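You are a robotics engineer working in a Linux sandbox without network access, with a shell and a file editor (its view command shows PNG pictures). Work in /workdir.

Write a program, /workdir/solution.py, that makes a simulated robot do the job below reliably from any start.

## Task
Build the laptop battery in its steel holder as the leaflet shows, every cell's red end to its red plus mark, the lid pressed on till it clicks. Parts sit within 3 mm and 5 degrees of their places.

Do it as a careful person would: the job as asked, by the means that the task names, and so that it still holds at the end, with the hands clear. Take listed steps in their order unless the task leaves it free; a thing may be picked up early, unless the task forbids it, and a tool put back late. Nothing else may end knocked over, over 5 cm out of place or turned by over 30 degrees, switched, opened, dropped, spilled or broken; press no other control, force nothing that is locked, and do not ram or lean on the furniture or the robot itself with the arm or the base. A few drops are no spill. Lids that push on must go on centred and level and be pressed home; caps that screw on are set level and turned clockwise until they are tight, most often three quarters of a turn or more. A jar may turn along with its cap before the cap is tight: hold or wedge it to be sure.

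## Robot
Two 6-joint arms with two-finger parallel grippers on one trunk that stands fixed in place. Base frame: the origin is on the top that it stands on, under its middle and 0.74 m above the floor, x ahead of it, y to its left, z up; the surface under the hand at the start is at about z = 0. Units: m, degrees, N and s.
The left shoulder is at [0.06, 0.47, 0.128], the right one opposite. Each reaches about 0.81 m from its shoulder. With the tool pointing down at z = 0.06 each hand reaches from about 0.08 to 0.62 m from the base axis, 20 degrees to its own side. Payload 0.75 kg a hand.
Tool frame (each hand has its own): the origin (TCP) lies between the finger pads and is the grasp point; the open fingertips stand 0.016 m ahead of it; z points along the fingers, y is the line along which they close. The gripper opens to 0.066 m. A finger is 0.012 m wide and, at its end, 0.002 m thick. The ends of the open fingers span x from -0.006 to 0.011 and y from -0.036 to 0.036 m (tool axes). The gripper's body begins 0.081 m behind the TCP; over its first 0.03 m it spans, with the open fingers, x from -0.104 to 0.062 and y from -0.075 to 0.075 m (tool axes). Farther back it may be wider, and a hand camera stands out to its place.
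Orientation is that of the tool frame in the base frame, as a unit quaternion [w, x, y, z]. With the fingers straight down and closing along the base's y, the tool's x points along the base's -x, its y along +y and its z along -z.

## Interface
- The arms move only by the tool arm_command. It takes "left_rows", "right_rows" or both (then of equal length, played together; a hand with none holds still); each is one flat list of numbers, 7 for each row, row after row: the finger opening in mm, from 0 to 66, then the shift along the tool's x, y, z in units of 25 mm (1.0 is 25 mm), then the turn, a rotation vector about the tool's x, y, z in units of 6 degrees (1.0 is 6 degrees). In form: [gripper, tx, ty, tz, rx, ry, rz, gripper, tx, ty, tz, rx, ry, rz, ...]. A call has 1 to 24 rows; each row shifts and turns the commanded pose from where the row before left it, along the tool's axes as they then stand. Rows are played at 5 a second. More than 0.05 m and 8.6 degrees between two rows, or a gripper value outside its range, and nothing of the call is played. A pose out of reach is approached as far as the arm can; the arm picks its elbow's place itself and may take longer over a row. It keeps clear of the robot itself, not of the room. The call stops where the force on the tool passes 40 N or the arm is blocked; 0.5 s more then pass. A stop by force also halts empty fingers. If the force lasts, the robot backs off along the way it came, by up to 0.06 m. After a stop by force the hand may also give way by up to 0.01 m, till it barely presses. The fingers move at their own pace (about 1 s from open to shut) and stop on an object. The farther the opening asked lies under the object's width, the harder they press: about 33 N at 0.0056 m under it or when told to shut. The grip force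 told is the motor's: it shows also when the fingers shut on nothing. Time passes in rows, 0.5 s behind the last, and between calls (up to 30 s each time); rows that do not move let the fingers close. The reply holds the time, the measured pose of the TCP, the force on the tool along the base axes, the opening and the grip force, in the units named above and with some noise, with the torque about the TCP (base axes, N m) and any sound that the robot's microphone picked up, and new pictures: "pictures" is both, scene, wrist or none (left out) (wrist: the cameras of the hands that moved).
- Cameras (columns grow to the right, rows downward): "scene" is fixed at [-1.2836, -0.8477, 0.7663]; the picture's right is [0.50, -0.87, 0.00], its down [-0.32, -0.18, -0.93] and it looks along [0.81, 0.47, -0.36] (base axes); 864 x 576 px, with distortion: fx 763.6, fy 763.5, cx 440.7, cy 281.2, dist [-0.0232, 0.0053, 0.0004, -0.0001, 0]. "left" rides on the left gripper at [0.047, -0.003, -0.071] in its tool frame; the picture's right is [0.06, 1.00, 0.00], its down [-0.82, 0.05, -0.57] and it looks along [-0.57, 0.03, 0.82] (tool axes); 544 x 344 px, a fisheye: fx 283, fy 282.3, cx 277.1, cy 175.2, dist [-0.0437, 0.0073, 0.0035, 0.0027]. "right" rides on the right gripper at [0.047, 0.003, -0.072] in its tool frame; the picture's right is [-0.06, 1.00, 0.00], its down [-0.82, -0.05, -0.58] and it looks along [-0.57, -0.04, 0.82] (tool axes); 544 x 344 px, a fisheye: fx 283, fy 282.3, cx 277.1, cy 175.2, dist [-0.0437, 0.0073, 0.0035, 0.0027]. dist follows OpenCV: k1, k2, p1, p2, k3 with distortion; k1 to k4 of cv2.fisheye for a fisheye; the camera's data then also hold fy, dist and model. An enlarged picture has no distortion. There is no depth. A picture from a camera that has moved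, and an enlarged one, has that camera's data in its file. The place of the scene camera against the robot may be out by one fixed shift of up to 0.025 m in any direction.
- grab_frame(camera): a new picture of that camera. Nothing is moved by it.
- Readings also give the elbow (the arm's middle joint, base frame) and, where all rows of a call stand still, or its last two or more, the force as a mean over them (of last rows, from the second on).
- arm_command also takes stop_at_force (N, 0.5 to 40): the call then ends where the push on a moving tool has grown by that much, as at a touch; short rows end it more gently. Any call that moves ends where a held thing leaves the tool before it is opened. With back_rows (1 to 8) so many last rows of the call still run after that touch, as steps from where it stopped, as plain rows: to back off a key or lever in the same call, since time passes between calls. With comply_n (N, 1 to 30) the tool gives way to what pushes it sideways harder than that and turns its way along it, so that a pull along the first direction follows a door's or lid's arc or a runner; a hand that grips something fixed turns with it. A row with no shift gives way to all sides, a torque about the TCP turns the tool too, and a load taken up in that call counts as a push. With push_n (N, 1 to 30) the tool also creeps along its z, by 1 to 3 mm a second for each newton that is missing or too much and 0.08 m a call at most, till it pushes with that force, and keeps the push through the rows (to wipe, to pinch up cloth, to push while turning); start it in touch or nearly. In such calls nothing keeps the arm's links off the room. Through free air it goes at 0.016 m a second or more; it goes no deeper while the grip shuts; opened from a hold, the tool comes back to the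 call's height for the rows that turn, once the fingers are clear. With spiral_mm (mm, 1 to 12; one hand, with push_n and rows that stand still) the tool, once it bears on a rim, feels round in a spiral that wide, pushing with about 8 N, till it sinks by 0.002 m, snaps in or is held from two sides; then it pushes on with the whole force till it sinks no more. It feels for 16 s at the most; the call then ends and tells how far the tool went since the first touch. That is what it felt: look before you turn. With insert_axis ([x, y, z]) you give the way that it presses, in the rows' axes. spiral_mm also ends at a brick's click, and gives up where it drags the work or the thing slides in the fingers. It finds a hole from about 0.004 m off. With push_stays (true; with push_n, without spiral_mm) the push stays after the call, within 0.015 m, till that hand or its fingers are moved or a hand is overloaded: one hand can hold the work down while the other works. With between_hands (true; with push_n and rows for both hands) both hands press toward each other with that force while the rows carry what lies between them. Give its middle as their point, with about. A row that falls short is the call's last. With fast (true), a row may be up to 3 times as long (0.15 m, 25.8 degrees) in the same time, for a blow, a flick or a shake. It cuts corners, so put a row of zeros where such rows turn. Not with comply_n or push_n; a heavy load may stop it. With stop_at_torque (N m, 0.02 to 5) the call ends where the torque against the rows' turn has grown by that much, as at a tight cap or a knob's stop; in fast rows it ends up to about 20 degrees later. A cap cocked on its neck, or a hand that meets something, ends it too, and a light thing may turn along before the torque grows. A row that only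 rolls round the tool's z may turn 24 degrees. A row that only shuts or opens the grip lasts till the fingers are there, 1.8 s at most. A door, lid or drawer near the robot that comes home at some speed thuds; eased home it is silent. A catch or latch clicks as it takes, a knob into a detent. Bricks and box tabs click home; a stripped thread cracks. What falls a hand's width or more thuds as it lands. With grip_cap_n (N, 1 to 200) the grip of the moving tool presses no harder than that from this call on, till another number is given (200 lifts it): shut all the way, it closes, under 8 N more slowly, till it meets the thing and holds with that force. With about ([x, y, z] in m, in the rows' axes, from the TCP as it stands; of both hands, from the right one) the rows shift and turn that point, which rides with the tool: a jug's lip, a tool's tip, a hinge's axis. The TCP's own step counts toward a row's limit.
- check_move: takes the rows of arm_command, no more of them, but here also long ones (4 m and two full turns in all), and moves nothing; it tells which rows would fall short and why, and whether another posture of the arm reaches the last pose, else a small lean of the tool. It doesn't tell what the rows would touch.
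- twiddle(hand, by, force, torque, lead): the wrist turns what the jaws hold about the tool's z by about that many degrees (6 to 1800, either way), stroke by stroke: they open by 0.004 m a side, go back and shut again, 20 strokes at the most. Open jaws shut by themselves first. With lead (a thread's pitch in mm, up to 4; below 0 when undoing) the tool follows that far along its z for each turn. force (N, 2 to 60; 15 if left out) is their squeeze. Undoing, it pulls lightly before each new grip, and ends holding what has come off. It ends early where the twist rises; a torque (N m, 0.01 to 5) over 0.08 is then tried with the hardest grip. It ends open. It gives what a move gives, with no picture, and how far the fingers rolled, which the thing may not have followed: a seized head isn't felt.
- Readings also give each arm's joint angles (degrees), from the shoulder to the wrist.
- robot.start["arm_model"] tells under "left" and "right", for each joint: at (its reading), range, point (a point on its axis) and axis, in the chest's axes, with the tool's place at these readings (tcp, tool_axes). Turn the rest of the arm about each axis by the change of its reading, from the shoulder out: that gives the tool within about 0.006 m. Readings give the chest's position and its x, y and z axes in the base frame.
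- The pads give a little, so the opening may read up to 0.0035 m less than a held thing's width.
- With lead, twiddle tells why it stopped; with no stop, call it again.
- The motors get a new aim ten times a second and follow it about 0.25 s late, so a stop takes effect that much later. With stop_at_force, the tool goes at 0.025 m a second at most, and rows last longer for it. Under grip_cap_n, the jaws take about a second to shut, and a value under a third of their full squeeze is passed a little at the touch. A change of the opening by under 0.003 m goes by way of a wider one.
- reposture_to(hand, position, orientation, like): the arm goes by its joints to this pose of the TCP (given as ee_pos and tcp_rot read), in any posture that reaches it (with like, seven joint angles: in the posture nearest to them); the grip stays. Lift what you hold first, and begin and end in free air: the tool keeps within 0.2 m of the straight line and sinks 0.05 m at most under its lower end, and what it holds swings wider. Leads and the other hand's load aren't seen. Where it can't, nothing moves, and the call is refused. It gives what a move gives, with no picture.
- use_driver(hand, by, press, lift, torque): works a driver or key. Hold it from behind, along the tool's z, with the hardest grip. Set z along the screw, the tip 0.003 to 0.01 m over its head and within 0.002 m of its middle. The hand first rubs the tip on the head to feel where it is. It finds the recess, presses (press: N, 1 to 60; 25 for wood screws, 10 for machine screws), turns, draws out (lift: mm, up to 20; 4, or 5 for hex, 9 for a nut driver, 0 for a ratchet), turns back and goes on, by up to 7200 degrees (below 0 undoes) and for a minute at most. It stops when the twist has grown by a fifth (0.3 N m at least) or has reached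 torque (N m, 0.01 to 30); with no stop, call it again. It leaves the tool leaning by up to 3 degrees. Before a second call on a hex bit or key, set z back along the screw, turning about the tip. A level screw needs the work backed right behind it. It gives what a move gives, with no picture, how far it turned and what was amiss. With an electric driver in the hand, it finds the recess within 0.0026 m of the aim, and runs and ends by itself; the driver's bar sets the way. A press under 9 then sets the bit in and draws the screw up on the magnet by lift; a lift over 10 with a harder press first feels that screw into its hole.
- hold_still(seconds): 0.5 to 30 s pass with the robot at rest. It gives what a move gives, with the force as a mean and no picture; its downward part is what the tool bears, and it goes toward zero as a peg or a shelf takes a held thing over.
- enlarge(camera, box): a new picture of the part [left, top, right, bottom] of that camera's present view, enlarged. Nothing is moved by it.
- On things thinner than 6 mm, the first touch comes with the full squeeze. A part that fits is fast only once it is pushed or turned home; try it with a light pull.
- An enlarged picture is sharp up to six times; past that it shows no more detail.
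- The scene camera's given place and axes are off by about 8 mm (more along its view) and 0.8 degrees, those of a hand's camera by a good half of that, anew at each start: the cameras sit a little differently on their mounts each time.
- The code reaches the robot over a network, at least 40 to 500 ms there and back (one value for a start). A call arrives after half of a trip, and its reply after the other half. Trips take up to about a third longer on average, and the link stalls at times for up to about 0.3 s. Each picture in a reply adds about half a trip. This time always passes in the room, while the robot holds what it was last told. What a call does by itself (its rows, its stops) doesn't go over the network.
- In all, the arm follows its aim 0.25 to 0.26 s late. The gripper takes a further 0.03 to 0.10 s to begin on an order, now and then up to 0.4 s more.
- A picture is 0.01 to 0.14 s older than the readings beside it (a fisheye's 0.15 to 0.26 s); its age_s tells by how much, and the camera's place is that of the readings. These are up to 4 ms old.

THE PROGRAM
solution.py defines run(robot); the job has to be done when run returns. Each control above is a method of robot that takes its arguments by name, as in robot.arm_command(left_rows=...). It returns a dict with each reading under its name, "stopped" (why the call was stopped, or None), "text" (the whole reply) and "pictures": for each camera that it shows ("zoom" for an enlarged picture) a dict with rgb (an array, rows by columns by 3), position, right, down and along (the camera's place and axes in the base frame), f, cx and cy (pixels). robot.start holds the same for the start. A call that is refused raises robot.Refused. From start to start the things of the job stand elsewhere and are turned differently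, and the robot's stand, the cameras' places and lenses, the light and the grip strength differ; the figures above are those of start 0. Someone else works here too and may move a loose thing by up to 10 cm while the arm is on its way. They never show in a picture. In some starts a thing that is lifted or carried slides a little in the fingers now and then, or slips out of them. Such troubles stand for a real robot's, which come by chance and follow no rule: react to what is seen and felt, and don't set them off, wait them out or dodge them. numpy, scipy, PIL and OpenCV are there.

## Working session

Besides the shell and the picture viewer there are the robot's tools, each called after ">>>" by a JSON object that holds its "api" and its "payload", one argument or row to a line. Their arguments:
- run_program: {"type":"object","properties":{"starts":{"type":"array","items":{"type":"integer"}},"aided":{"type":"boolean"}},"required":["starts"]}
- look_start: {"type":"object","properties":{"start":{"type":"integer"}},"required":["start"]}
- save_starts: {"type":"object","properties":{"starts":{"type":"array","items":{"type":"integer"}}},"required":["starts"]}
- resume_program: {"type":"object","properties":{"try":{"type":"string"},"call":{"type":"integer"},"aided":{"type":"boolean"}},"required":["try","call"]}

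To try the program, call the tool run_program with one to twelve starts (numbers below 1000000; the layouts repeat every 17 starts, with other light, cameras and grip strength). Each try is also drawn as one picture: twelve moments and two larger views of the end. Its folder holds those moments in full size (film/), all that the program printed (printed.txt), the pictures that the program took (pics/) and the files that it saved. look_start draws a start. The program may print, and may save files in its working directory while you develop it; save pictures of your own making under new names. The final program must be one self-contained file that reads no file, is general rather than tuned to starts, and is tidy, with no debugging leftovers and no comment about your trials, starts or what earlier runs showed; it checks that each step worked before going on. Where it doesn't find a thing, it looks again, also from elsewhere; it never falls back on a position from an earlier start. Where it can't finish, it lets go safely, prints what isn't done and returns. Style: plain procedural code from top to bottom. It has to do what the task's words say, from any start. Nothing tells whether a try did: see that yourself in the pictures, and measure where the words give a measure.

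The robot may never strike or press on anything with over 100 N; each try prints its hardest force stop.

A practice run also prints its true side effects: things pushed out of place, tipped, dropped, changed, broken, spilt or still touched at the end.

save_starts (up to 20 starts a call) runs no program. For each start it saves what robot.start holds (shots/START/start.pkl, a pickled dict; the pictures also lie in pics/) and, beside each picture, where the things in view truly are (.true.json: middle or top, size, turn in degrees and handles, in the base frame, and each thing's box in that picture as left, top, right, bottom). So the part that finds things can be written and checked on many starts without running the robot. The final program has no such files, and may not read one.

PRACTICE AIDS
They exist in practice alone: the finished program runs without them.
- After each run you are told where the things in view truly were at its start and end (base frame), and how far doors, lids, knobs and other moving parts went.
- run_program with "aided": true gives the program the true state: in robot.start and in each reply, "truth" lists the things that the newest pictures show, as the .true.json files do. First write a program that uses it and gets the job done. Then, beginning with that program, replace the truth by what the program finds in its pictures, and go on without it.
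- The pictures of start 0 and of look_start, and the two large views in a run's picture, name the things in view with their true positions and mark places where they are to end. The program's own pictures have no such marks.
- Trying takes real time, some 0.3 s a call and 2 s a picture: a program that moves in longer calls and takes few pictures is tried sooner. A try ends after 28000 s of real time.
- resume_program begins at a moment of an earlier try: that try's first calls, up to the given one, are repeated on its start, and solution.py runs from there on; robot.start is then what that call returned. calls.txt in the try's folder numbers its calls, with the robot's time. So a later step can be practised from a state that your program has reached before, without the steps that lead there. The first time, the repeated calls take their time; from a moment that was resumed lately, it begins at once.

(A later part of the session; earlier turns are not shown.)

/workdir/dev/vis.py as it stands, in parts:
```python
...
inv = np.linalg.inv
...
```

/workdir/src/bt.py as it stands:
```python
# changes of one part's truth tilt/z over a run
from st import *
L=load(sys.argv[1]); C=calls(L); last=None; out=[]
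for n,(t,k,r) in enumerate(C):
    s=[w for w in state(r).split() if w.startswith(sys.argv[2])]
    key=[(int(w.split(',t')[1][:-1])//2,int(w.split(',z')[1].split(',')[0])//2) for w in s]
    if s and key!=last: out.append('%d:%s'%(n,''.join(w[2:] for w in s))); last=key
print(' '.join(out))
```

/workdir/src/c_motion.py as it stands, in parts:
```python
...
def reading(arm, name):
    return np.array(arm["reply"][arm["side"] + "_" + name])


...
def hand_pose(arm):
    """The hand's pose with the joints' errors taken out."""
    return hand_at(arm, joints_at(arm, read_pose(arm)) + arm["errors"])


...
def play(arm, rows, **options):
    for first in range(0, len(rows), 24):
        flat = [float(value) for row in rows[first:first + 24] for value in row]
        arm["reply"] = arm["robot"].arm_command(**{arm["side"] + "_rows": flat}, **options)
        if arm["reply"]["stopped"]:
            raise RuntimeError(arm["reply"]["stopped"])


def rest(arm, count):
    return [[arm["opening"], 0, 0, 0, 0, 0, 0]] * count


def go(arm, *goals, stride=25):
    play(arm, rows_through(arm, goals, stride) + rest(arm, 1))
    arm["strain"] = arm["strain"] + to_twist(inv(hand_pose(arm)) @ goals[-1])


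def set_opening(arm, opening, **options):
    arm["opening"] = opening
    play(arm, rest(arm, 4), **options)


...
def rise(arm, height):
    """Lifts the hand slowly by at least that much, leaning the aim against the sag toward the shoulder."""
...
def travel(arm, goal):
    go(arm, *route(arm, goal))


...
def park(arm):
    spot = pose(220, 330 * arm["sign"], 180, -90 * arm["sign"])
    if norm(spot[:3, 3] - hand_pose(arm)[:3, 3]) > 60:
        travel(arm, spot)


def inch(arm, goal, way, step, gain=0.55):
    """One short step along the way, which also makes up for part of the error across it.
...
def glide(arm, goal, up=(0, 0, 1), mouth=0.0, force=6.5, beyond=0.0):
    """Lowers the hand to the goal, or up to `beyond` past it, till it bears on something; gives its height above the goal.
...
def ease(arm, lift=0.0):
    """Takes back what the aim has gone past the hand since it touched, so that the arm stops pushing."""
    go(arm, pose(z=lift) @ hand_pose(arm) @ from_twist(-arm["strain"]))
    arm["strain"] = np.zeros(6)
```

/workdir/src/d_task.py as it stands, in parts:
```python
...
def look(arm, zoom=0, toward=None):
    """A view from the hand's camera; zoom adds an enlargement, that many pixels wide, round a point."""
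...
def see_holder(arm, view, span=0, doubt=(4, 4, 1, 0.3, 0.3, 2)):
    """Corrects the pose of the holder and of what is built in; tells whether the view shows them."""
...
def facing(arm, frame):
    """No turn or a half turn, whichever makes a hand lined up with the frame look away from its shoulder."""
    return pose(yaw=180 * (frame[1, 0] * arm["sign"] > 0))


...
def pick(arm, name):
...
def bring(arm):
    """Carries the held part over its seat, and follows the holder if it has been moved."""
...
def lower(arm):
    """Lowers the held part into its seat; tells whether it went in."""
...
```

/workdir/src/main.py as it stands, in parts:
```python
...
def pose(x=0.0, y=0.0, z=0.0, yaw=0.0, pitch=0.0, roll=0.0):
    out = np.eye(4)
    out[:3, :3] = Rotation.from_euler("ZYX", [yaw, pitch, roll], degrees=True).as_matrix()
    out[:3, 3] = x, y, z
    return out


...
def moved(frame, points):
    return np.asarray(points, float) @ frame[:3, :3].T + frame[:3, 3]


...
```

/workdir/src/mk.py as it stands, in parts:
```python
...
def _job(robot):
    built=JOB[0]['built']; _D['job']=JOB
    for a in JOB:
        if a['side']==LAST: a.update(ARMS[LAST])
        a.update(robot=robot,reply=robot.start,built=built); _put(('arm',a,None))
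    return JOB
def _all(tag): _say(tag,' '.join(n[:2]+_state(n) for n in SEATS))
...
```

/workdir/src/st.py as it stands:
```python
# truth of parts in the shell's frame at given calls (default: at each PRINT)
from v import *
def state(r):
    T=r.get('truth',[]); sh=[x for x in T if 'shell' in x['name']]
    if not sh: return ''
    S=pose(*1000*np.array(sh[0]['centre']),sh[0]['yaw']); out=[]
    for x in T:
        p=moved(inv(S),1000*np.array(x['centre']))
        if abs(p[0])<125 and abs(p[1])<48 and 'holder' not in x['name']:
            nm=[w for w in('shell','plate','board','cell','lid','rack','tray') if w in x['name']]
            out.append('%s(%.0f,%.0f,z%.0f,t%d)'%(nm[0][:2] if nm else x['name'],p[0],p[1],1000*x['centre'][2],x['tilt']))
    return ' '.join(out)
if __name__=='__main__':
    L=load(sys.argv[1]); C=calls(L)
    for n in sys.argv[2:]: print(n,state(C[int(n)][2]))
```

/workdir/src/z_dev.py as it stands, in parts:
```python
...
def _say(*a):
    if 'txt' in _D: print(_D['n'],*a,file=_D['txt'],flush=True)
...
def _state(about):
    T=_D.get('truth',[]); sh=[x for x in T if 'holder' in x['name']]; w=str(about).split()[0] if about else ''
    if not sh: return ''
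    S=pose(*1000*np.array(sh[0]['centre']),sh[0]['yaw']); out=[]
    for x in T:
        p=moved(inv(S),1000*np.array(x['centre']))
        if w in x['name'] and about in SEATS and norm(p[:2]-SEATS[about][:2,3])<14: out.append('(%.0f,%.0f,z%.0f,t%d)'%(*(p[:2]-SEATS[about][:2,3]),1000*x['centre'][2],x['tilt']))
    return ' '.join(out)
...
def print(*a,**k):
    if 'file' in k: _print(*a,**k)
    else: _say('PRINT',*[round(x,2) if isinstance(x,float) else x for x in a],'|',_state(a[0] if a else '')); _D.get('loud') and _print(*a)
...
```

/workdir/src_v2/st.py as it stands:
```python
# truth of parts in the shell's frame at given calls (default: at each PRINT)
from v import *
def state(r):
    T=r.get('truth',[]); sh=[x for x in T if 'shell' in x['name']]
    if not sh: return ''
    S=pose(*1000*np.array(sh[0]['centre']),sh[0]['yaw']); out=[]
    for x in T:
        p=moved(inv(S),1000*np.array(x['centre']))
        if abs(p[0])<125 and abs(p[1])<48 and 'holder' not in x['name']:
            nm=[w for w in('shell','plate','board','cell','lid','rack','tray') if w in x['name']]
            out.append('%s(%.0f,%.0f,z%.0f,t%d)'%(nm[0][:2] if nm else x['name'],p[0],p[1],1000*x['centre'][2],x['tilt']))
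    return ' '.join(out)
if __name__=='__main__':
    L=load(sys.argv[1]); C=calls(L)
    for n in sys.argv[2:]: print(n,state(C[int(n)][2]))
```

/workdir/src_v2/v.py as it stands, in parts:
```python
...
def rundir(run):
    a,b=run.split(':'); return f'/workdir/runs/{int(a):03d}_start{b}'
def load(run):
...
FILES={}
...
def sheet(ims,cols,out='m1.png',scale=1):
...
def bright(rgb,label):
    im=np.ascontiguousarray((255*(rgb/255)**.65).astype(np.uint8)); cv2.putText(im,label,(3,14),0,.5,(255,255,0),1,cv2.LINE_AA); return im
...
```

View /workdir/runs/021_start13/film.png

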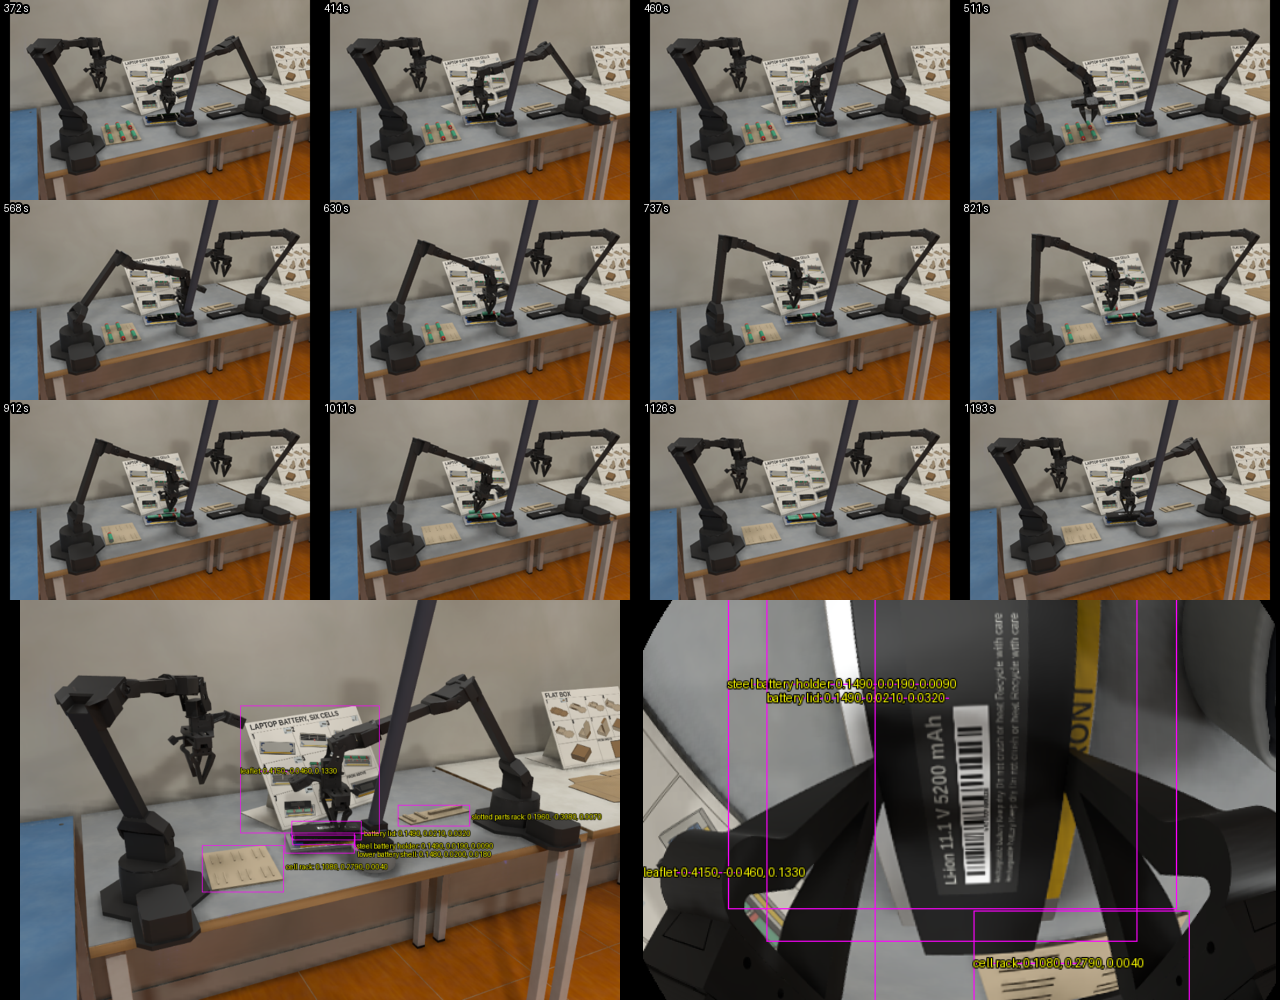

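```bash
cd /workdir/src && cat ../runs/021_start13/dev.txt | cut -c1-200 | tail -50; cat ../shots/0/pics/*scene.true.json | python3 -c "
import json,sys
d=json.load(sys.stdin)
for x in (d if isinstance(d,list) else d.get('things',d)): print(x)" | cut -c1-400
```

```text
47 glide 16 steps h=-0.1 [-0.3 -0.7 -0.2 -0.2 -0.3 -0. ] [ 0.3 -0.7  0.4]
49 opening (0,) 17.0 29.4
50 == place cell 6 t= 999.6
53 measure cell 6 1 0.92 [ 0.8  0.   0.5 -0.   0.3  0.1] 0.1s
53 measure holder 2 0.92 [ 0.7 -0.4 -0.5 -0.   0.  -0.1] 0.2s
53 PRINT holder shift [ 0.7 -0.4 -0.9  0.  -0.1 -0.1] | 
56 measure cell 6 1 0.89 [-0.2 -0.   1.  -0.   0.4  0.1] 0.2s
56 measure holder 2 0.85 [ 0.   0.  -0.1  0.1  0.1  0.1] 0.7s
73 glide 17 steps h=7.7 [-2.1  0.4  7.4  0.6 -0.3 -0.6] [-1.2  0.5 10.7]
75 measure cell 6 1 0.92 [ -0.    0.1  -0.2   0.  -13.2   0.1] 0.1s
75 PRINT cell 6 held [ -0.2   0.5   7.4   0.4 -13.6  -0.7] | (-1,1,z31,t24)
80 measure cell 6 1 0.81 [ 0.  -0.1  0.3 -0.  -1.4 -0. ] 0.1s
80 measure holder 2 0.89 [ 0.2  0.1 -0.6 -0.1 -0.1  0.3] 0.4s
101 glide 21 steps h=4.2 [-1.  -0.2  4.2  1.  -3.3 -0. ] [-0.6 -2.7  9.7]
103 measure cell 6 1 0.88 [-0.   0.1 -0.1  0.   0.7  0.1] 0.2s
103 PRINT cell 6 held [ 1.1 -0.1  4.2  0.8 -2.6 -0.4] | (0,-0,z27,t19)
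112 slide 8 steps [0.1 1.5 0.2] [ 0.6 -9.4  7.9]
114 opening (21.5,) 22.0 0.0
118 measure holder 2 0.85 [-0.7 -0.7 -0.8  0.  -0.  -0.2] 0.4s
118 measure cell 6 1 0.97 [-0.   0.6  0.2  0.   1.  -0.2] 0.2s
118 PRINT cell 6 seated 0.97 [-0.   0.6  0.2  0.   1.  -0.2] 0.8 | (-0,1,z23,t22)
118 measure plate 1 1 0.63 [-0.1  0.6 -0.  -0.  -1.5 -0.1] 0.1s
118 PRINT plate 1 lean -0.54 | (-1,0,z23,t0)
118 measure plate 2 1 0.81 [-0.1  0.4 -0.  -0.  -1.   0. ] 0.1s
118 PRINT plate 2 lean -0.41 | (-0,0,z23,t0)
118 b sh(-0,0,z18,t0) pl(-1,0,z23,t0) pl(-0,0,z23,t0) bo(-1,3,z22,t7) ce(-1,-1,z23,t14) ce(-0,0,z23,t1) ce(-1,1,z23,t0) ce(-2,0,z23,t0) ce(-1,-0,z26,t5) ce(-0,1,z23,t22) li
120 measure holder 2 0.97 [-0.   1.3 -0.2 -0.1  0.1 -0.1] 0.2s
139 glide 19 steps h=-0.2 [-0.7  1.  -0.2  0.6 -1.   0.1] [ 1.1 -0.3  1.1]
141 opening (47,) 47.199999999999996 2.5
142 opening (66,) 66.0 0.0
143 c sh(-1,-1,z18,t0) pl(-0,-1,z23,t0) pl(-1,-1,z23,t0) bo(-0,2,z22,t7) ce(-1,-1,z23,t11) ce(-1,-1,z23,t5) ce(-0,-1,z23,t5) ce(-1,-0,z23,t0) ce(-1,-0,z26,t8) ce(-1,-0,z23,t22) li
146 measure holder 2 0.92 [ 0.6 -1.1 -1.8  0.2  0.1  0.1] 0.5s
146 measure plate 1 1 0.67 [-0.   0.3  0.  -0.  -0.1  0. ] 0.1s
146 PRINT plate 1 lean -0.04 | (-0,-1,z23,t0)
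149 measure holder 2 0.92 [ 1.2  1.1 -0.5  0.3  0.1  0. ] 0.5s
149 measure plate 2 1 0.99 [-0.3  0.3  0.  -0.  -3.2  0.2] 0.1s
149 PRINT plate 2 lean -1.2 | (-1,-1,z23,t0)
152 measure holder 2 0.95 [ 0.3 -0.1 -1.1  0.1  0.1 -0. ] 0.4s
152 == pick lid t= 1131.7
154 measure lid 1 0.99 [-0.7  0.6 -0.7  0.  -0.1  0.1] 0.3s
156 measure lid 1 1.00 [-0.2 -0.1 -0.   0.  -0.  -0.1] 0.1s
171 glide 15 steps h=-0.7 [ 0.1  0.9 -0.7  0.2 -0.5  0.3] [0.7 0.3 2. ]
173 opening (0,) 58.2 29.2
177 measure lid 1 0.88 [-0.3  0.1  0.7  0.3 -0.3 -0.4] 0.1s
177 measure holder 2 0.91 [ 0.1 -0.1 -0.6  0.1 -0.   0.1] 0.3s
177 PRINT holder shift [ 0.1 -0.1  0.4 -0.  -0.1  0.1] | 
179 measure lid 1 1.00 [ 0.1  0.   0.1  0.1 -0.  -0. ] 0.1s
197 glide 18 steps h=4.6 [ 1.7 -0.1  4.5  0.1 -0.7  0. ] [0.6 0.6 5.7]
197 PRINT True | 
197 d sh(-1,-1,z18,t0) pl(-0,-1,z22,t0) pl(-1,-1,z22,t0) bo(-0,2,z22,t6) ce(-1,-1,z23,t11) ce(-1,-1,z23,t5) ce(-0,-1,z23,t5) ce(-1,-0,z23,t0) ce(-1,-0,z26,t9) ce(0,-0,z23,t22) li(-2,-0,z32,t1)
{'name': 'steel battery holder', 'centre': [0.151, 0.02, 0.009], 'size': [0.25, 0.096, 0.018], 'yaw': -74.0, 'tilt': 0, 'foot_top_z': [0.0, 0.018], 'box': [365, 304, 474, 333]}
{'name': 'lower battery shell', 'centre': [-0.009, -0.273, 0.006], 'size': [0.214, 0.055, 0.012], 'yaw': -90.0, 'tilt': 0, 'foot_top_z': [0.0, 0.012], 'box': [449, 355, 553, 395]}
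{'name': 'contact plate', 'centre': [0.189, -0.157, 0.014], 'size': [0.004, 0.04, 0.017], 'yaw': -95.0, 'tilt': 0, 'foot_top_z': [0.005, 0.022], 'box': [487, 319, 497, 329]}
{'name': 'contact plate', 'centre': [0.186, -0.197, 0.014], 'size': [0.004, 0.04, 0.017], 'yaw': -95.0, 'tilt': 0, 'foot_top_z': [0.005, 0.022], 'box': [502, 323, 512, 333]}
{'name': 'protection board', 'centre': [0.181, -0.285, 0.013], 'size': [0.11, 0.006, 0.017], 'yaw': -95.0, 'tilt': 1, 'foot_top_z': [0.005, 0.022], 'box': [519, 329, 563, 345]}
{'name': 'lithium cell', 'centre': [0.052, 0.328, 0.014], 'size': [0.065, 0.018, 0.018], 'yaw': -8.0, 'tilt': 0, 'foot_top_z': [0.005, 0.023], 'box': [282, 296, 306, 311]}
{'name': 'lithium cell', 'centre': [0.045, 0.279, 0.014], 'size': [0.065, 0.018, 0.018], 'yaw': 172.0, 'tilt': 0, 'foot_top_z': [0.005, 0.023], 'box': [297, 301, 320, 316]}
{'name': 'lithium cell', 'centre': [0.039, 0.229, 0.014], 'size': [0.065, 0.018, 0.018], 'yaw': -8.0, 'tilt': 0, 'foot_top_z': [0.005, 0.023], 'box': [310, 306, 334, 321]}
{'name': 'lithium cell', 'centre': [0.151, 0.315, 0.014], 'size': [0.065, 0.018, 0.018], 'yaw': -8.0, 'tilt': 0, 'foot_top_z': [0.005, 0.023], 'box': [312, 285, 334, 299]}
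{'name': 'lithium cell', 'centre': [0.144, 0.265, 0.014], 'size': [0.065, 0.018, 0.018], 'yaw': -8.0, 'tilt': 0, 'foot_top_z': [0.005, 0.023], 'box': [326, 290, 348, 304]}
{'name': 'lithium cell', 'centre': [0.138, 0.216, 0.014], 'size': [0.065, 0.018, 0.018], 'yaw': 172.0, 'tilt': 0, 'foot_top_z': [0.005, 0.023], 'box': [340, 294, 362, 308]}
{'name': 'battery lid', 'centre': [0.076, -0.241, 0.007], 'size': [0.218, 0.059, 0.014], 'yaw': -86.0, 'tilt': 0, 'foot_top_z': [0.0, 0.014], 'box': [453, 337, 557, 374]}
{'name': 'slotted parts rack', 'centre': [0.182, -0.245, 0.007], 'size': [0.21, 0.06, 0.013], 'yaw': -95.0, 'tilt': 0, 'foot_top_z': [0.0, 0.013], 'box': [480, 322, 572, 356]}
{'name': 'leaflet', 'centre': [0.415, -0.091, 0.133], 'size': [0.42, 0.193, 0.265], 'yaw': -102.0, 'tilt': 0, 'foot_top_z': [0.0, 0.265], 'box': [425, 179, 596, 327]}
{'name': 'cell rack', 'centre': [0.095, 0.272, 0.004], 'size': [0.15, 0.184, 0.008], 'yaw': -98.0, 'tilt': 0, 'foot_top_z': [0.0, 0.008], 'box': [275, 290, 370, 327]}
```

```bash
cd /workdir/src && grep -n "board" ../runs/020_start13/dev.txt | cut -c1-160; python3 bt.py 20:13 bo; python3 bt.py 21:13 bo; for r in 17:0 16:0 15:0 14:0 14:2; do echo $r; python3 bt.py $r bo 2>&1 | tail -1 | cut -c1-600; done
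```

```text
3:6 measure board 1 0.89 [ 0.6  0.2  0.3 -4.1  0.1 -0. ] 0.1s
4:6 PRINT board seated 0.89 [ 0.6  0.2  0.3 -4.1  0.1 -0. ] 0.4 | (2,2,z22,t7)
0:(1,22,z22,t0) 2:(1,23,z22,t7) 36:(1,23,z22,t8) 37:(1,23,z22,t7) 139:(1,23,z22,t8) 151:(0,23,z22,t7) 206:(1,23,z22,t8) 216:(0,23,z22,t7) 244:(0,23,z22,t8) 246:(0,23,z22,t7) 304:(1,23,z22,t8) 320:(1,22,z22,t7) 377:(1,23,z22,t8) 385:(1,22,z22,t5) 436:(2,22,z22,t6) 449:(0,23,z22,t8) 450:(0,23,z23,t13) 475:(0,23,z23,t15) 479:(1,22,z23,t13)
0:(1,23,z22,t7) 2:(0,23,z22,t8) 13:(0,23,z22,t6) 105:(0,23,z22,t8) 114:(0,23,z22,t7)
17:0

16:0

15:0

14:0
215:(2,28,z65,t1) 218:(-7,21,z45,t3) 219:(-7,21,z46,t3) 221:(-8,21,z43,t2) 222:(-5,20,z33,t2) 223:(-5,20,z31,t2) 226:(-4,20,z31,t1) 233:(-1,20,z31,t2) 236:(1,21,z31,t7) 237:(0,20,z31,t5)
14:2
108:(87,35,z42,t11) 111:(84,32,z37,t3) 114:(84,32,z38,t1)
```

```bash
cd /workdir/src && grep -n "board\|shell" ../runs/018_start13/dev.txt | cut -c1-160 | head -30; python3 bt.py 18:13 bo
```

```text
6:45 measure shell 1 0.88 [ 0.5 -0.3 -1.9  0.2 -0.1  0.7] 0.1s
7:45 measure shell 1 0.44 [ 0.9 -4.9 -0.3  0.  -0.  -4.3] 0.1s
8:45 measure shell 1 0.24 [ 0. -0.  0.  0.  0. -0.] 0.1s
9:45 measure shell 1 0.34 [-0.  0.  0.  0.  0.  0.] 0.2s
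22:45 == pick shell t= 86.5
23:47 measure shell 1 0.99 [-0.4  0.3  0.2  0.  -0.1 -0.1] 0.6s
24:49 measure shell 1 0.99 [ 0.2 -0.2  0.5  0.1 -0.  -0.1] 0.3s
27:66 == place shell t= 119.8
28:68 measure shell 1 0.99 [ 0.   0.   0.6 -0.   0.2 -0.1] 0.3s
29:70 measure shell 1 0.99 [ 0.  -0.   0.1  0.1 -0.1 -0. ] 0.3s
32:91 measure shell 1 0.98 [ 0.2 -0.   0.1 -0.  -1.2 -0. ] 0.3s
33:91 PRINT shell held [-0.7  0.6 -0.8  0.6 -0.2 -0.1]
37:95 measure shell 1 0.98 [-0.9  0.4 -0.9  0.5 -0.2  0. ] 0.2s
38:95 PRINT shell 0.98 [-1.   0.5 -0.9  0.5 -0.2  0. ]
46:121 measure shell 2 0.98 [ 1.2  0.8 -0.4 -0.   0.3  0. ] 0.4s
48:124 measure shell 2 0.96 [ 0.2 -0.1  0.6  0.1  0.4  0.1] 0.5s
54:150 measure shell 2 0.89 [-0.1  0.2 -0.3 -0.1 -0.1  0. ] 0.6s
64:176 measure shell 3 0.54 [-0.5 -0.1  0.2  0.  -0.2 -0.2] 0.4s
66:179 measure shell 3 0.54 [ 0.2 -0.4  0.5  0.  -0.2 -0. ] 0.6s
72:207 measure shell 3 0.55 [ 0.5  0.3 -1.3 -0.3  0.2  0. ] 0.5s
75:207 == pick board t= 303.4
78:213 measure board 1 0.93 [-3.7  0.1  0.2  0.4 -0.  -0. ] 0.1s
81:230 == place board t= 336.4
82:232 measure board 1 0.88 [-0.4  0.  -0.4 -0.  -2.6 -0.1] 0.1s
83:232 measure shell 4 0.75 [ 0.9 -1.3 -0.4  0.1  0.  -0.6] 0.4s
84:235 measure board 1 0.88 [ 0.4 -0.1 -0.6 -0.1 -3.6  0. ] 0.2s
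85:235 measure shell 4 0.62 [ 0.3 -0.2  1.4 -0.   0.   0.6] 0.7s
87:260 measure board 1 0.84 [ 0.3  0.  -0.  -0.1 -2.7 -0.1] 0.1s
88:260 PRINT board held [-1.4 -0.3 -0.1  0.  -5.1  0. ]
89:265 measure board 1 0.88 [ 0.2  0.   0.2 -0.  -0.1  0.1] 0.1s
231:(2,30,z67,t3) 233:(-1,23,z46,t2) 236:(1,23,z41,t1) 238:(2,22,z38,t1) 239:(3,22,z36,t1) 243:(2,22,z34,t1) 244:(3,22,z32,t1) 245:(3,22,z31,t1) 249:(2,22,z28,t1) 250:(2,22,z27,t1) 254:(1,22,z25,t1) 256:(1,22,z23,t1) 261:(4,21,z47,t3) 262:(5,21,z59,t3) 263:(-2,21,z53,t6) 265:(-2,20,z54,t6) 266:(1,22,z51,t6) 267:(2,22,z49,t6) 268:(2,22,z46,t6) 270:(2,23,z44,t7) 271:(2,23,z43,t7) 274:(4,21,z40,t7) 275:(4,21,z39,t7) 276:(2,22,z40,t7) 277:(2,22,z39,t7) 279:(2,23,z37,t7) 280:(2,23,z36,t8) 282:(2,22,z34,t8) 283:(2,22,z33,t8) 285:(2,21,z31,t8) 287:(1,21,z29,t7) 289:(1,21,z27,t5) 292:(1,21,z26,t3) 293:(1,21,z25,t3) 295:(1,21,z22,t1) 299:(5,21,z44,t3) 300:(6,22,z60,t3) 301:(-1,19,z54,t7) 304:(1,19,z52,t7) 305:(2,21,z50,t7) 306:(4,20,z47,t7) 309:(3,20,z46,t8) 311:(3,20,z44,t8) 313:(4,20,z42,t8) 314:(4,20,z40,t8) 315:(4,21,z38,t8) 317:(2,22,z36,t9) 319:(3,21,z35,t9) 321:(2,21,z33,t9) 323:(2,21,z31,t9) 326:(2,21,z29,t8) 327:(2,21,z29,t7) 332:(11,20,z52,t12) 333:(11,20,z62,t12)
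```

```bash
cd /workdir/src && cat > raw.py <<'E'
from v import *
ims=[]
for a in sys.argv[1:]:
    if ':' in a: run=a; L=load(run)
    else:
        for f in sorted(f for f in FILES[run] if f.startswith(f'{int(a.rstrip("z")):03d}_') and (not a.endswith('z') or 'zoom' in f)):
            ims.append(bright(cv2.imread(rundir(run)+'/pics/'+FILES[run][f])[...,::-1],f'{run} {a}'))
ims.sort(key=lambda i:i.shape[0]); sheet(ims,min(3,len(ims)))
E
python3 raw.py 18:13 235z 260z 20:13 6z
```

```text
(no output)
```

View /workdir/pics/m1.png

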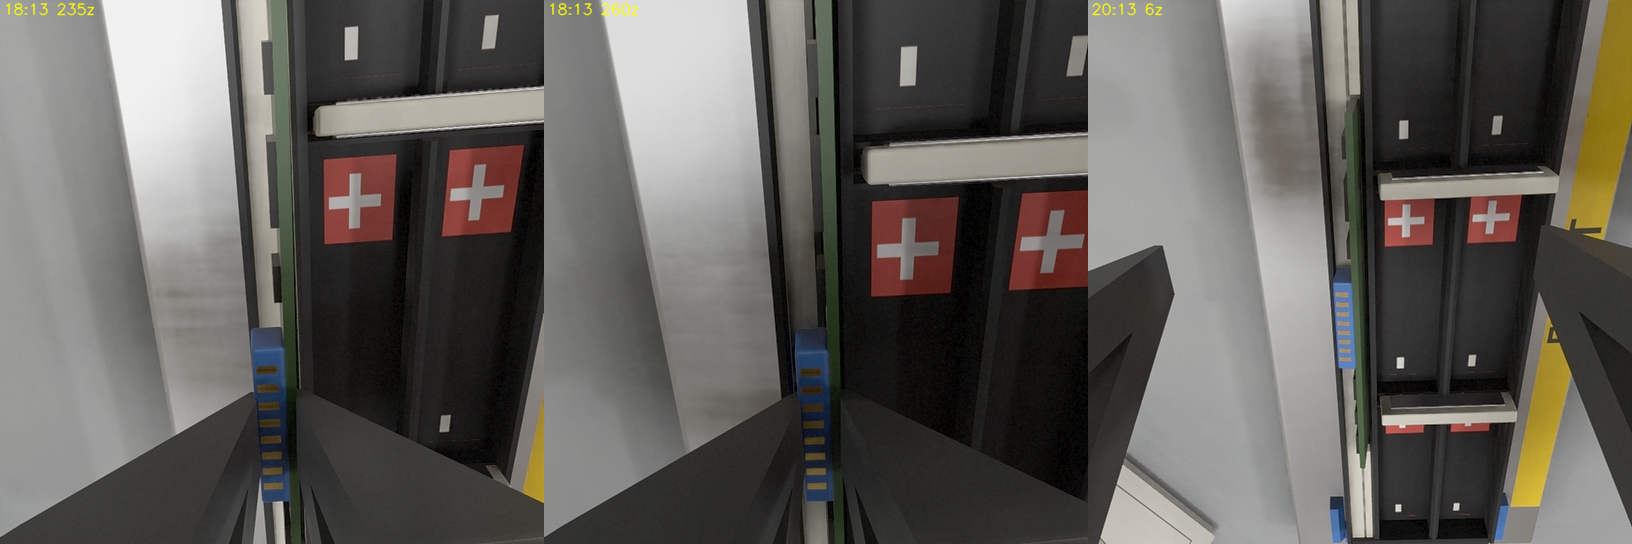

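```bash
cd /workdir/src && cat > e4.py <<'E'
def _run(robot):
    arms=_job(robot); arm=arms[0]; H=lambda:arm['things']['holder']
    def st(tag): _say(tag,moved(inv(H()),hand_pose(arm)[:3,3]).round(1),(reading(arm,'contact_force')@H()[:3,:3]).round(1),_state('board'),_state('shell'))
    arm['opening']=66
    for trial in range(3):
        grip = pose(0, -2, 27) @ facing(arm, H())
        travel(arm, pose(z=25) @ H() @ grip)
        see_holder(arm, look(arm,100,moved(H(),(0,22,28))), 0, (0.3, 4, 1, 0.3, 0.3, 1))
        glide(arm, H() @ grip, force=3); ease(arm); st('down')
        if trial:
            set_opening(arm, 47, grip_cap_n=4); st('sq')
            if trial==2:
                for o in np.arange(47.5,53,.5): 
                    arm['opening']=o; play(arm,rest(arm,1)); st('o %.1f %.1f'%(o,1000*reading(arm,'opening')))
            set_opening(arm, 66, grip_cap_n=200); st('rel')
        way=-H()[:3,1]; start=H()@grip
        for k in range(22):
            inch(arm,start,way,1); st('in')
            f=reading(arm,'contact_force')@way
            if k==3: f0=f
            if k>3 and (f0-f>4 or moved(inv(H()),hand_pose(arm)[:3,3])[1]<-11): break
        look(arm,100,moved(H(),(0,22,28)))
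        if trial==0:
            for k in range(16): inch(arm,start,-way,.7,0); st('out')
        else:
            go(arm,pose(*-12*way)@hand_pose(arm),stride=.55); st('out')
        arm['reply']=robot.hold_still(seconds=10); st('held')
        rise(arm,20); st('up')
    look(arm,100,moved(H(),(0,22,28)))
E
python3 mk.py 21:13 143 e4.py; sed -n '850,852p' ../runs/021_start13/calls.txt | cut -c1-100
```

```text
850 1110.2 s arm_command
851 1112.4 s arm_command
852 1114.5 s arm_command
```

>>> {"api": "resume_program", "payload": {
  "try": "021_start13",
  "call": 851,
  "aided": true
}}

```text
start 13: the program ran to its end; ended at 1346 s after 180 calls; force stops 0; side effects: none; picture: runs/022_start13/film.png
truly, at the start (base frame, m): steel battery holder middle [0.149, 0.019, 0.009], turned -102.0 degrees; lower battery shell middle [-0.009, -0.232, 0.006], turned -80.0 degrees; contact plate middle [0.192, -0.215, 0.014], turned -86.0 degrees; contact plate middle [0.195, -0.255, 0.014], turned -86.0 degrees; protection board middle [0.204, -0.343, 0.013], turned -86.0 degrees; lithium cell middle [0.063, 0.334, 0.014], turned -6.0 degrees; lithium cell middle [0.058, 0.284, 0.014], turned 174.0 degrees; lithium cell middle [0.053, 0.234, 0.014], turned -6.0 degrees; lithium cell middle [0.163, 0.323, 0.014], turned -6.0 degrees; lithium cell middle [0.157, 0.273, 0.014], turned -6.0 degrees; lithium cell middle [0.152, 0.224, 0.014], turned 174.0 degrees; battery lid middle [0.091, -0.295, 0.007], turned -89.0 degrees; leaflet middle [0.415, -0.046, 0.133], turned -72.0 degrees; slotted parts rack middle [0.199, -0.303, 0.007], turned -86.0 degrees; cell rack middle [0.108, 0.279, 0.004], turned -96.0 degrees
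truly, at the end (base frame, m): steel battery holder middle [0.149, 0.019, 0.009], turned -102.0 degrees; lower battery shell middle [0.148, 0.02, 0.018], turned -102.0 degrees; contact plate middle [0.152, 0.056, 0.023], turned -102.0 degrees; contact plate middle [0.136, -0.014, 0.023], turned -102.0 degrees; protection board middle [0.17, 0.016, 0.023], turned -102.0 degrees; lithium cell middle [0.148, 0.094, 0.023], turned -102.0 degrees; lithium cell middle [0.117, -0.047, 0.023], turned -102.0 degrees; lithium cell middle [0.154, 0.019, 0.023], turned -102.0 degrees; lithium cell middle [0.133, 0.023, 0.023], turned -102.0 degrees; lithium cell middle [0.169, 0.089, 0.023], turned -102.0 degrees; lithium cell middle [0.139, -0.052, 0.023], turned -102.0 degrees; battery lid middle [0.091, -0.295, 0.007], turned -89.0 degrees; slotted parts rack middle [0.196, -0.308, 0.007], turned -86.0 degrees; cell rack middle [0.108, 0.279, 0.004], turned -96.0 degrees; leaflet middle [0.415, -0.046, 0.133], turned -72.0 degrees
```

```bash
cd /workdir/src && cut -c1-110 ../runs/022_start13/dev.txt | sed 's/  */ /g'
```

```text
3 measure holder 2 0.94 [ 0. -0.5 -1. 0. -0. 0. ] 0.4s
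25 glide 22 steps h=-0.0 [ 0.4 0.2 -0. 0.6 -1.8 -0.5] [ 0.5 -0.6 0.6]
26 down [ 0.3 -1.9 26.8] [0.3 0.1 1.1] (-0,2,z22,t7) (-1,-1,z18,t0)
27 in [ 0.3 -2.1 26.5] [0.6 1.1 0.9] (-0,2,z22,t7) (-1,-1,z18,t0)
28 in [-0.6 -2.1 25.8] [0.9 0.9 0.6] (-0,2,z22,t7) (-1,-1,z18,t0)
29 in [-0.8 -2.3 25.6] [0. 0. 0.6] (-0,2,z22,t7) (-1,-1,z18,t0)
30 in [-0.8 -3.8 25.3] [0.3 0.4 0.4] (-0,2,z22,t7) (-1,-1,z18,t0)
31 in [-0.9 -4.3 25.2] [0.2 0.7 0.7] (-0,2,z22,t7) (-1,-1,z18,t0)
32 in [-1.1 -4.6 25.3] [-0.4 0.7 0.3] (-0,2,z22,t7) (-1,-1,z18,t0)
33 in [-2.1 -5.9 25.3] [-0.8 -0.3 -0.6] (-0,2,z22,t7) (-1,-1,z18,t0)
34 in [-1.3 -7.6 25.3] [-1.2 -0.6 -0.4] (-0,1,z22,t3) (-1,-1,z18,t0)
35 in [-0.9 -8.8 27.1] [-1.3 0.5 -1.1] (-0,1,z22,t3) (-1,-1,z18,t0)
36 in [-0.6 -8.9 27.3] [-2.3 -0.3 0. ] (-0,1,z22,t3) (-1,-1,z18,t0)
37 in [-0.4 -9. 27.4] [-0.8 -0.8 -0.3] (-0,1,z23,t4) (-1,-1,z18,t0)
38 in [-0.2 -9.1 27.1] [-1.4 0.5 -0.3] (-0,1,z23,t6) (-1,-1,z18,t0)
39 in [-0.1 -9.2 27.2] [-0.8 1.6 -0.3] (-0,1,z23,t6) (-1,-1,z18,t0)
40 in [ 0.1 -9.2 27.2] [-0.2 1.1 0.6] (-0,1,z23,t6) (-1,-1,z18,t0)
41 in [ 0.2 -9.3 27.2] [0.1 2.5 1.2] (-0,1,z23,t6) (-1,-1,z18,t0)
42 in [ 0.6 -9.4 27.4] [1.2 3. 1.4] (-0,1,z23,t6) (-1,-1,z18,t0)
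43 in [ 0.4 -9.1 25.3] [2.5 3. 0.9] (-0,1,z23,t6) (-1,-1,z18,t0)
44 in [ 0.3 -9.1 25.3] [ 3.2 3.7 -0. ] (-0,1,z23,t6) (-1,-1,z18,t0)
45 in [ 0.1 -9.4 25.5] [ 4. 5. -0.6] (-0,-0,z23,t7) (-1,-1,z18,t0)
48 out [ 0. -9.6 25.3] [ 2.4 4. -1.7] (-0,-0,z23,t7) (-1,-1,z18,t0)
49 out [ 0.1 -9.7 25.5] [ 2.4 4.2 -0.9] (-0,-0,z23,t8) (-1,-1,z18,t0)
50 out [ 0.1 -9.7 25.7] [ 2.8 3.9 -2.4] (-0,-0,z23,t8) (-1,-1,z18,t0)
51 out [ 0. -9.7 25.8] [ 1.8 3.4 -1.6] (-0,-0,z23,t8) (-1,-1,z18,t0)
52 out [ 0. -9.7 25.9] [ 0.6 3.4 -0.8] (-0,-0,z23,t8) (-1,-1,z18,t0)
53 out [-0.1 -9.7 26.1] [ 1.2 3.5 -1.6] (-0,-0,z23,t8) (-1,-1,z18,t0)
54 out [-0.2 -9.8 26.2] [ 1.9 3.3 -1.7] (-0,-0,z24,t8) (-1,-1,z18,t0)
55 out [-0.3 -9.7 26.3] [ 0.8 2.6 -1.9] (-0,-0,z24,t8) (-1,-1,z18,t0)
56 out [-0.4 -9.7 26.6] [ 0.1 2.6 -1.5] (-0,-0,z24,t7) (-1,-1,z18,t0)
57 out [-0.6 -9.8 26.7] [ 0.6 2. -2.4] (-0,-0,z24,t7) (-1,-1,z18,t0)
58 out [-0.6 -9.8 26.8] [ 0.6 0.4 -0.9] (-0,-0,z24,t7) (-1,-1,z18,t0)
59 out [-0.7 -9.8 26.9] [-1.3 0.9 -1.5] (-0,-0,z24,t8) (-1,-1,z18,t0)
60 out [-0.8 -9.7 27.2] [-1.7 1.4 -1.3] (-0,-0,z24,t8) (-1,-1,z18,t0)
61 out [-1. -9.8 27.5] [-3.2 1.6 -1.4] (-0,-0,z25,t8) (-1,-1,z18,t0)
62 out [-1. -9.8 27.8] [-3.1 -0.1 -1. ] (-0,-0,z25,t8) (-1,-1,z18,t0)
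63 out [-0.9 -9.8 27.9] [-2.6 0.2 -0.6] (-0,-0,z25,t8) (-1,-1,z18,t0)
64 held [ 0.6 -9.7 28.9] [-1.2 -0.6 0.1] (-0,-0,z23,t7) (-1,-1,z18,t0)
65 up [ 4.2 -8.4 54.3] [-0.8 0.3 -1.4] (-0,2,z22,t4) (-1,-1,z18,t0)
68 measure holder 2 0.95 [ 0. -0.1 -1.1 0.1 -0. -0. ] 0.3s
89 glide 21 steps h=-0.3 [ 0.8 0.1 -0.3 1.2 -1.8 -0.1] [-0.7 -0.9 1.6]
90 down [ 0.7 -1.9 26.4] [ 0.2 -0.6 1.3] (-0,2,z22,t4) (-1,-1,z18,t0)
91 opening (47,) 51.2 4.3
91 sq [-0.5 -1.7 25.2] [-0.4 -0.4 2.3] (-0,1,z23,t4) (-1,-1,z18,t0)
92 opening (66,) 66.0 0.0
92 rel [-1. -1.8 25.1] [-0.6 -0.2 1. ] (-0,2,z22,t3) (-1,-1,z18,t0)
93 in [-1.8 -2. 24.8] [-1.5 -0.8 0.6] (-0,2,z22,t3) (-1,-1,z18,t0)
94 in [-1.7 -2.1 24.7] [-1.5 0.3 -0.7] (-0,2,z22,t3) (-1,-1,z18,t0)
95 in [-2.3 -2.5 24.9] [-0.2 -0.6 -0.3] (-0,2,z22,t3) (-1,-1,z18,t0)
96 in [-1.7 -4.3 25.3] [-1.9 -1.2 -0.6] (-0,2,z22,t3) (-1,-1,z18,t0)
97 in [-1.8 -4.6 26.2] [-1.9 -0.2 0.3] (-0,2,z22,t3) (-1,-1,z18,t0)
98 in [ 0. -4.9 28. ] [-2.5 -1.1 0.2] (-0,2,z22,t3) (-1,-1,z18,t0)
99 in [ 1.1 -6.5 28.3] [-1.2 0. -0.1] (-0,2,z22,t3) (-1,-1,z18,t0)
100 in [ 1.7 -7.2 28.2] [0.8 0.5 0.2] (-0,2,z22,t3) (-1,-1,z18,t0)
101 in [ 1.4 -7.6 26.7] [2.4 0.8 0.7] (-0,1,z22,t2) (-1,-1,z18,t0)
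102 in [-0.2 -8.4 25. ] [1.2 1. 0.2] (-0,1,z22,t1) (-1,-1,z18,t0)
103 in [-0.3 -8.5 25. ] [ 1.7 1.3 -0.4] (-0,1,z22,t1) (-1,-1,z18,t0)
104 in [-0.4 -8.6 25. ] [ 2.5 1.2 -0.4] (-0,1,z22,t2) (-1,-1,z18,t0)
105 in [-1. -8.7 25.1] [ 1.1 2.1 -0.4] (-1,1,z23,t4) (-1,-1,z18,t0)
106 in [-1.4 -8.9 25.2] [ 2.2 2.4 -0.7] (-1,1,z23,t6) (-1,-1,z18,t0)
107 in [-1.8 -9.1 25.6] [ 0.9 2.1 -0.7] (-1,1,z23,t6) (-1,-1,z18,t0)
108 in [-2.2 -9.3 26.5] [ 0.4 2.3 -1.8] (-1,1,z23,t7) (-1,-1,z18,t0)
109 in [-2.2 -9.4 26.9] [-2.4 2.1 -0.5] (-1,1,z24,t7) (-1,-1,z18,t0)
110 in [-2.2 -9.4 27.4] [-3. 1.9 -2.5] (-1,1,z24,t8) (-1,-1,z18,t0)
111 in [-2.3 -9.6 27.6] [-3.1 2.7 -1.5] (-1,-0,z24,t8) (-1,-1,z18,t0)
112 in [-0.5 -9.9 28.9] [-3. 3. -1.5] (-1,-0,z24,t8) (-1,-1,z18,t0)
115 out [ 5.9 -10.2 33.5] [-2.4 0.6 0.9] (-1,-0,z24,t7) (-1,-1,z18,t0)
116 held [ 7. -10.1 33.6] [-2.6 -0.6 -0.4] (-0,2,z22,t5) (0,-1,z18,t0)
117 up [ 9.5 -9. 55.2] [-0.3 1.4 -1.6] (-0,2,z22,t6) (0,-1,z18,t0)
120 measure holder 2 0.95 [ 0. 0. -1.1 0. 0. 0. ] 0.3s
143 glide 23 steps h=-2.1 [-0.2 -0.1 -2.1 1.1 -1.5 -0. ] [-0.1 0. 0.4]
144 down [-0.3 -2.2 24.7] [0.4 0.3 1. ] (-0,2,z22,t7) (0,-1,z18,t0)
145 opening (47,) 51.2 3.5
145 sq [-0.8 -1.8 24.5] [ 1.8 -0.3 2.7] (-1,1,z23,t3) (0,-1,z18,t0)
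146 o 47.5 51.2 [-0.8 -1.7 24.4] [0.4 0.6 2. ] (-1,1,z23,t3) (-1,-1,z18,t0)
147 o 48.0 51.2 [-0.8 -1.7 24.4] [0.1 0.4 3.1] (-1,1,z23,t3) (-1,-1,z18,t0)
148 o 48.5 51.2 [-0.7 -1.7 24.4] [ 0.4 -0. 1.9] (-1,1,z23,t3) (-1,-1,z18,t0)
149 o 49.0 51.2 [-0.7 -1.7 24.4] [ 0.7 -0.5 3.6] (-1,1,z23,t3) (-1,-1,z18,t0)
150 o 49.5 51.2 [-0.7 -1.7 24.4] [0.5 0.3 2.8] (-1,1,z23,t3) (-1,-1,z18,t0)
151 o 50.0 51.2 [-0.7 -1.7 24.3] [0.3 1. 3. ] (-1,1,z23,t3) (-1,-1,z18,t0)
152 o 50.5 51.2 [-0.7 -1.6 24.3] [ 0.7 -0.2 4.1] (-1,1,z23,t3) (-1,-1,z18,t0)
153 o 51.0 51.6 [-0.9 -1.5 24.3] [ 1.1 -0.4 2.7] (-1,1,z23,t2) (-1,-1,z18,t0)
154 o 51.5 51.6 [-1. -1.6 24.2] [ 0.6 -0.7 1.9] (-1,1,z23,t3) (-1,-1,z18,t0)
155 o 52.0 51.6 [-0.9 -1.6 24.1] [-0.4 -0.9 3. ] (-1,1,z23,t2) (-1,-1,z18,t0)
156 o 52.5 52.6 [-1. -1.5 24.1] [-0.4 -0.3 2.9] (-1,2,z23,t2) (-1,-0,z18,t0)
157 opening (66,) 65.0 0.0
157 rel [-0.5 -6.7 24. ] [-1.8 -2.8 5.3] (-1,3,z22,t0) (-0,0,z18,t0)
158 in [-0.5 -6.7 24. ] [-1.2 -1.7 3.3] (-1,3,z22,t0) (-0,0,z18,t0)
159 in [-0.5 -6.8 24.1] [ 0.6 -2.1 1.7] (-1,3,z22,t0) (-0,0,z18,t0)
160 in [-1.9 -6.2 24.1] [ 0.3 -0.9 -0.1] (-1,3,z22,t2) (-0,0,z18,t0)
161 in [-1.3 -7.3 24.1] [-0.6 -0.8 0.2] (-0,2,z22,t2) (-0,0,z18,t0)
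162 in [-2.2 -7.7 24.2] [ 0.1 1. -0.9] (-0,2,z23,t4) (-0,0,z18,t0)
163 in [-2.7 -7.8 24.7] [-0.7 0.2 -1.5] (-1,2,z23,t6) (-0,0,z18,t0)
164 in [-1.7 -7.2 27.4] [-0.3 0.4 0.1] (-0,2,z22,t3) (-0,0,z18,t0)
165 in [-1.4 -7.3 27.6] [-1.6 0.2 -0.1] (-0,2,z22,t3) (-0,0,z18,t0)
166 in [ 0.4 -8.2 28.4] [-1.8 -0.2 -0.6] (-0,2,z23,t6) (-0,0,z18,t0)
167 in [ 0.8 -8.1 28.5] [-0.5 0.4 0.6] (-0,2,z23,t6) (-0,0,z18,t0)
168 in [ 2.2 -8. 28.7] [ 2. 0.9 -0.1] (-0,2,z23,t6) (-0,0,z18,t0)
169 in [ 2.2 -8.1 27.6] [ 1.3 1.3 -0. ] (-0,2,z23,t6) (-0,0,z18,t0)
170 in [ 1.2 -8.4 26.4] [ 1.2 1.5 -0.4] (-0,1,z23,t6) (-0,0,z18,t0)
171 in [ 0.8 -8.6 26. ] [1.8 2.2 0.7] (-0,1,z23,t6) (-1,-1,z18,t0)
172 in [-0.4 -9.1 25.4] [3.1 2.9 1.1] (-1,1,z23,t6) (-1,-1,z18,t0)
173 in [-0.5 -9.2 25.4] [ 4.2 3.4 -0.2] (-1,1,z23,t6) (-1,-1,z18,t0)
176 out [-0.3 -9.1 27.8] [-2.4 -2. -1. ] (-1,1,z23,t5) (-1,-1,z18,t0)
177 held [ 0.4 -8.1 28.5] [-0.7 -0.5 -1.1] (-1,1,z22,t1) (-1,-1,z18,t0)
178 up [ 2.8 -7. 53.2] [-0.6 -0.4 -1.5] (-1,2,z23,t0) (-1,-1,z18,t0)
```

```bash
cd /workdir/src && cat > e5.py <<'E'
def _run(robot):
    arms=_job(robot); arm=arms[0]; H=lambda:arm['things']['holder']
    def st(tag,w='board'): _say(tag,moved(inv(H()),hand_pose(arm)[:3,3]).round(1),(reading(arm,'contact_force')@H()[:3,:3]).round(1),_state(w),_state('shell'))
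    arm['opening']=66
    for trial in range(3):
        grip = pose(0, (-1,1,0)[trial], 27.5) @ facing(arm, H())
        travel(arm, pose(z=25) @ H() @ grip)
        see_holder(arm, look(arm), 0, (0.3, 4, 1, 0.3, 0.3, 1))
        glide(arm, H() @ grip, force=3); ease(arm); st('down')
        set_opening(arm, 44, grip_cap_n=4); st('sq')
        set_opening(arm, 60); st('rel')
        set_opening(arm, 44, grip_cap_n=(4,2,3)[trial]); st('sq')
        o=1000*reading(arm,'opening')
        play(arm,[[o+.5*k,0,0,0,0,0,0] for k in range(22)]); st('slow %.1f %.1f'%(1000*reading(arm,'opening'),arm['reply']['time_s']))
        set_opening(arm, 66, grip_cap_n=200)
        rise(arm,20); st('up')
    _all('c')
    park(arm); arm=arms[1]; arm['opening']=66
    travel(arm, arm["things"]["holder"] @ facing(arm, arm["things"]["holder"]) @ pose(-67, 0, 58))
    see_holder(arm, look(arm), 14)
    pick(arm,'lid'); bring(arm); print(lower(arm)); _all('d'); st('low','lid')
    for n in (10,18,28):
        play(arm,rest(arm,10),push_n=n); st('push','lid')
        if 'click' in arm['reply']['text']: break
    _all('e'); look(arm)
E
python3 mk.py 21:13 143 e5.py; tail -1 ../runs/022_start13/calls.txt | cut -c1-100
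```

```text
1031 1346.2 s enlarge
```

>>> {"api": "resume_program", "payload": {
  "try": "022_start13",
  "call": 1031,
  "aided": true
}}

```text
start 13: the program ran to its end; ended at 1562 s after 144 calls; force stops 0; side effects: bp lid is still touched; picture: runs/023_start13/film.png
truly, at the start (base frame, m): steel battery holder middle [0.149, 0.019, 0.009], turned -102.0 degrees; lower battery shell middle [-0.009, -0.232, 0.006], turned -80.0 degrees; contact plate middle [0.192, -0.215, 0.014], turned -86.0 degrees; contact plate middle [0.195, -0.255, 0.014], turned -86.0 degrees; protection board middle [0.204, -0.343, 0.013], turned -86.0 degrees; lithium cell middle [0.063, 0.334, 0.014], turned -6.0 degrees; lithium cell middle [0.058, 0.284, 0.014], turned 174.0 degrees; lithium cell middle [0.053, 0.234, 0.014], turned -6.0 degrees; lithium cell middle [0.163, 0.323, 0.014], turned -6.0 degrees; lithium cell middle [0.157, 0.273, 0.014], turned -6.0 degrees; lithium cell middle [0.152, 0.224, 0.014], turned 174.0 degrees; battery lid middle [0.091, -0.295, 0.007], turned -89.0 degrees; leaflet middle [0.415, -0.046, 0.133], turned -72.0 degrees; slotted parts rack middle [0.199, -0.303, 0.007], turned -86.0 degrees; cell rack middle [0.108, 0.279, 0.004], turned -96.0 degrees
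truly, at the end (base frame, m): steel battery holder middle [0.149, 0.019, 0.009], turned -102.0 degrees; lower battery shell middle [0.149, 0.02, 0.018], turned -102.0 degrees; contact plate middle [0.151, 0.055, 0.022], turned -102.0 degrees; contact plate middle [0.136, -0.014, 0.022], turned -102.0 degrees; protection board middle [0.17, 0.015, 0.022], turned -102.0 degrees; lithium cell middle [0.149, 0.093, 0.023], turned -102.0 degrees; lithium cell middle [0.118, -0.047, 0.023], turned -102.0 degrees; lithium cell middle [0.155, 0.018, 0.023], turned -102.0 degrees; lithium cell middle [0.133, 0.023, 0.023], turned -103.0 degrees; lithium cell middle [0.17, 0.088, 0.023], turned -102.0 degrees; lithium cell middle [0.139, -0.052, 0.023], turned -102.0 degrees; battery lid middle [0.149, 0.02, 0.028], turned -102.0 degrees; cell rack middle [0.108, 0.279, 0.004], turned -96.0 degrees; leaflet middle [0.415, -0.046, 0.133], turned -72.0 degrees; slotted parts rack middle [0.196, -0.308, 0.007], turned -86.0 degrees
```

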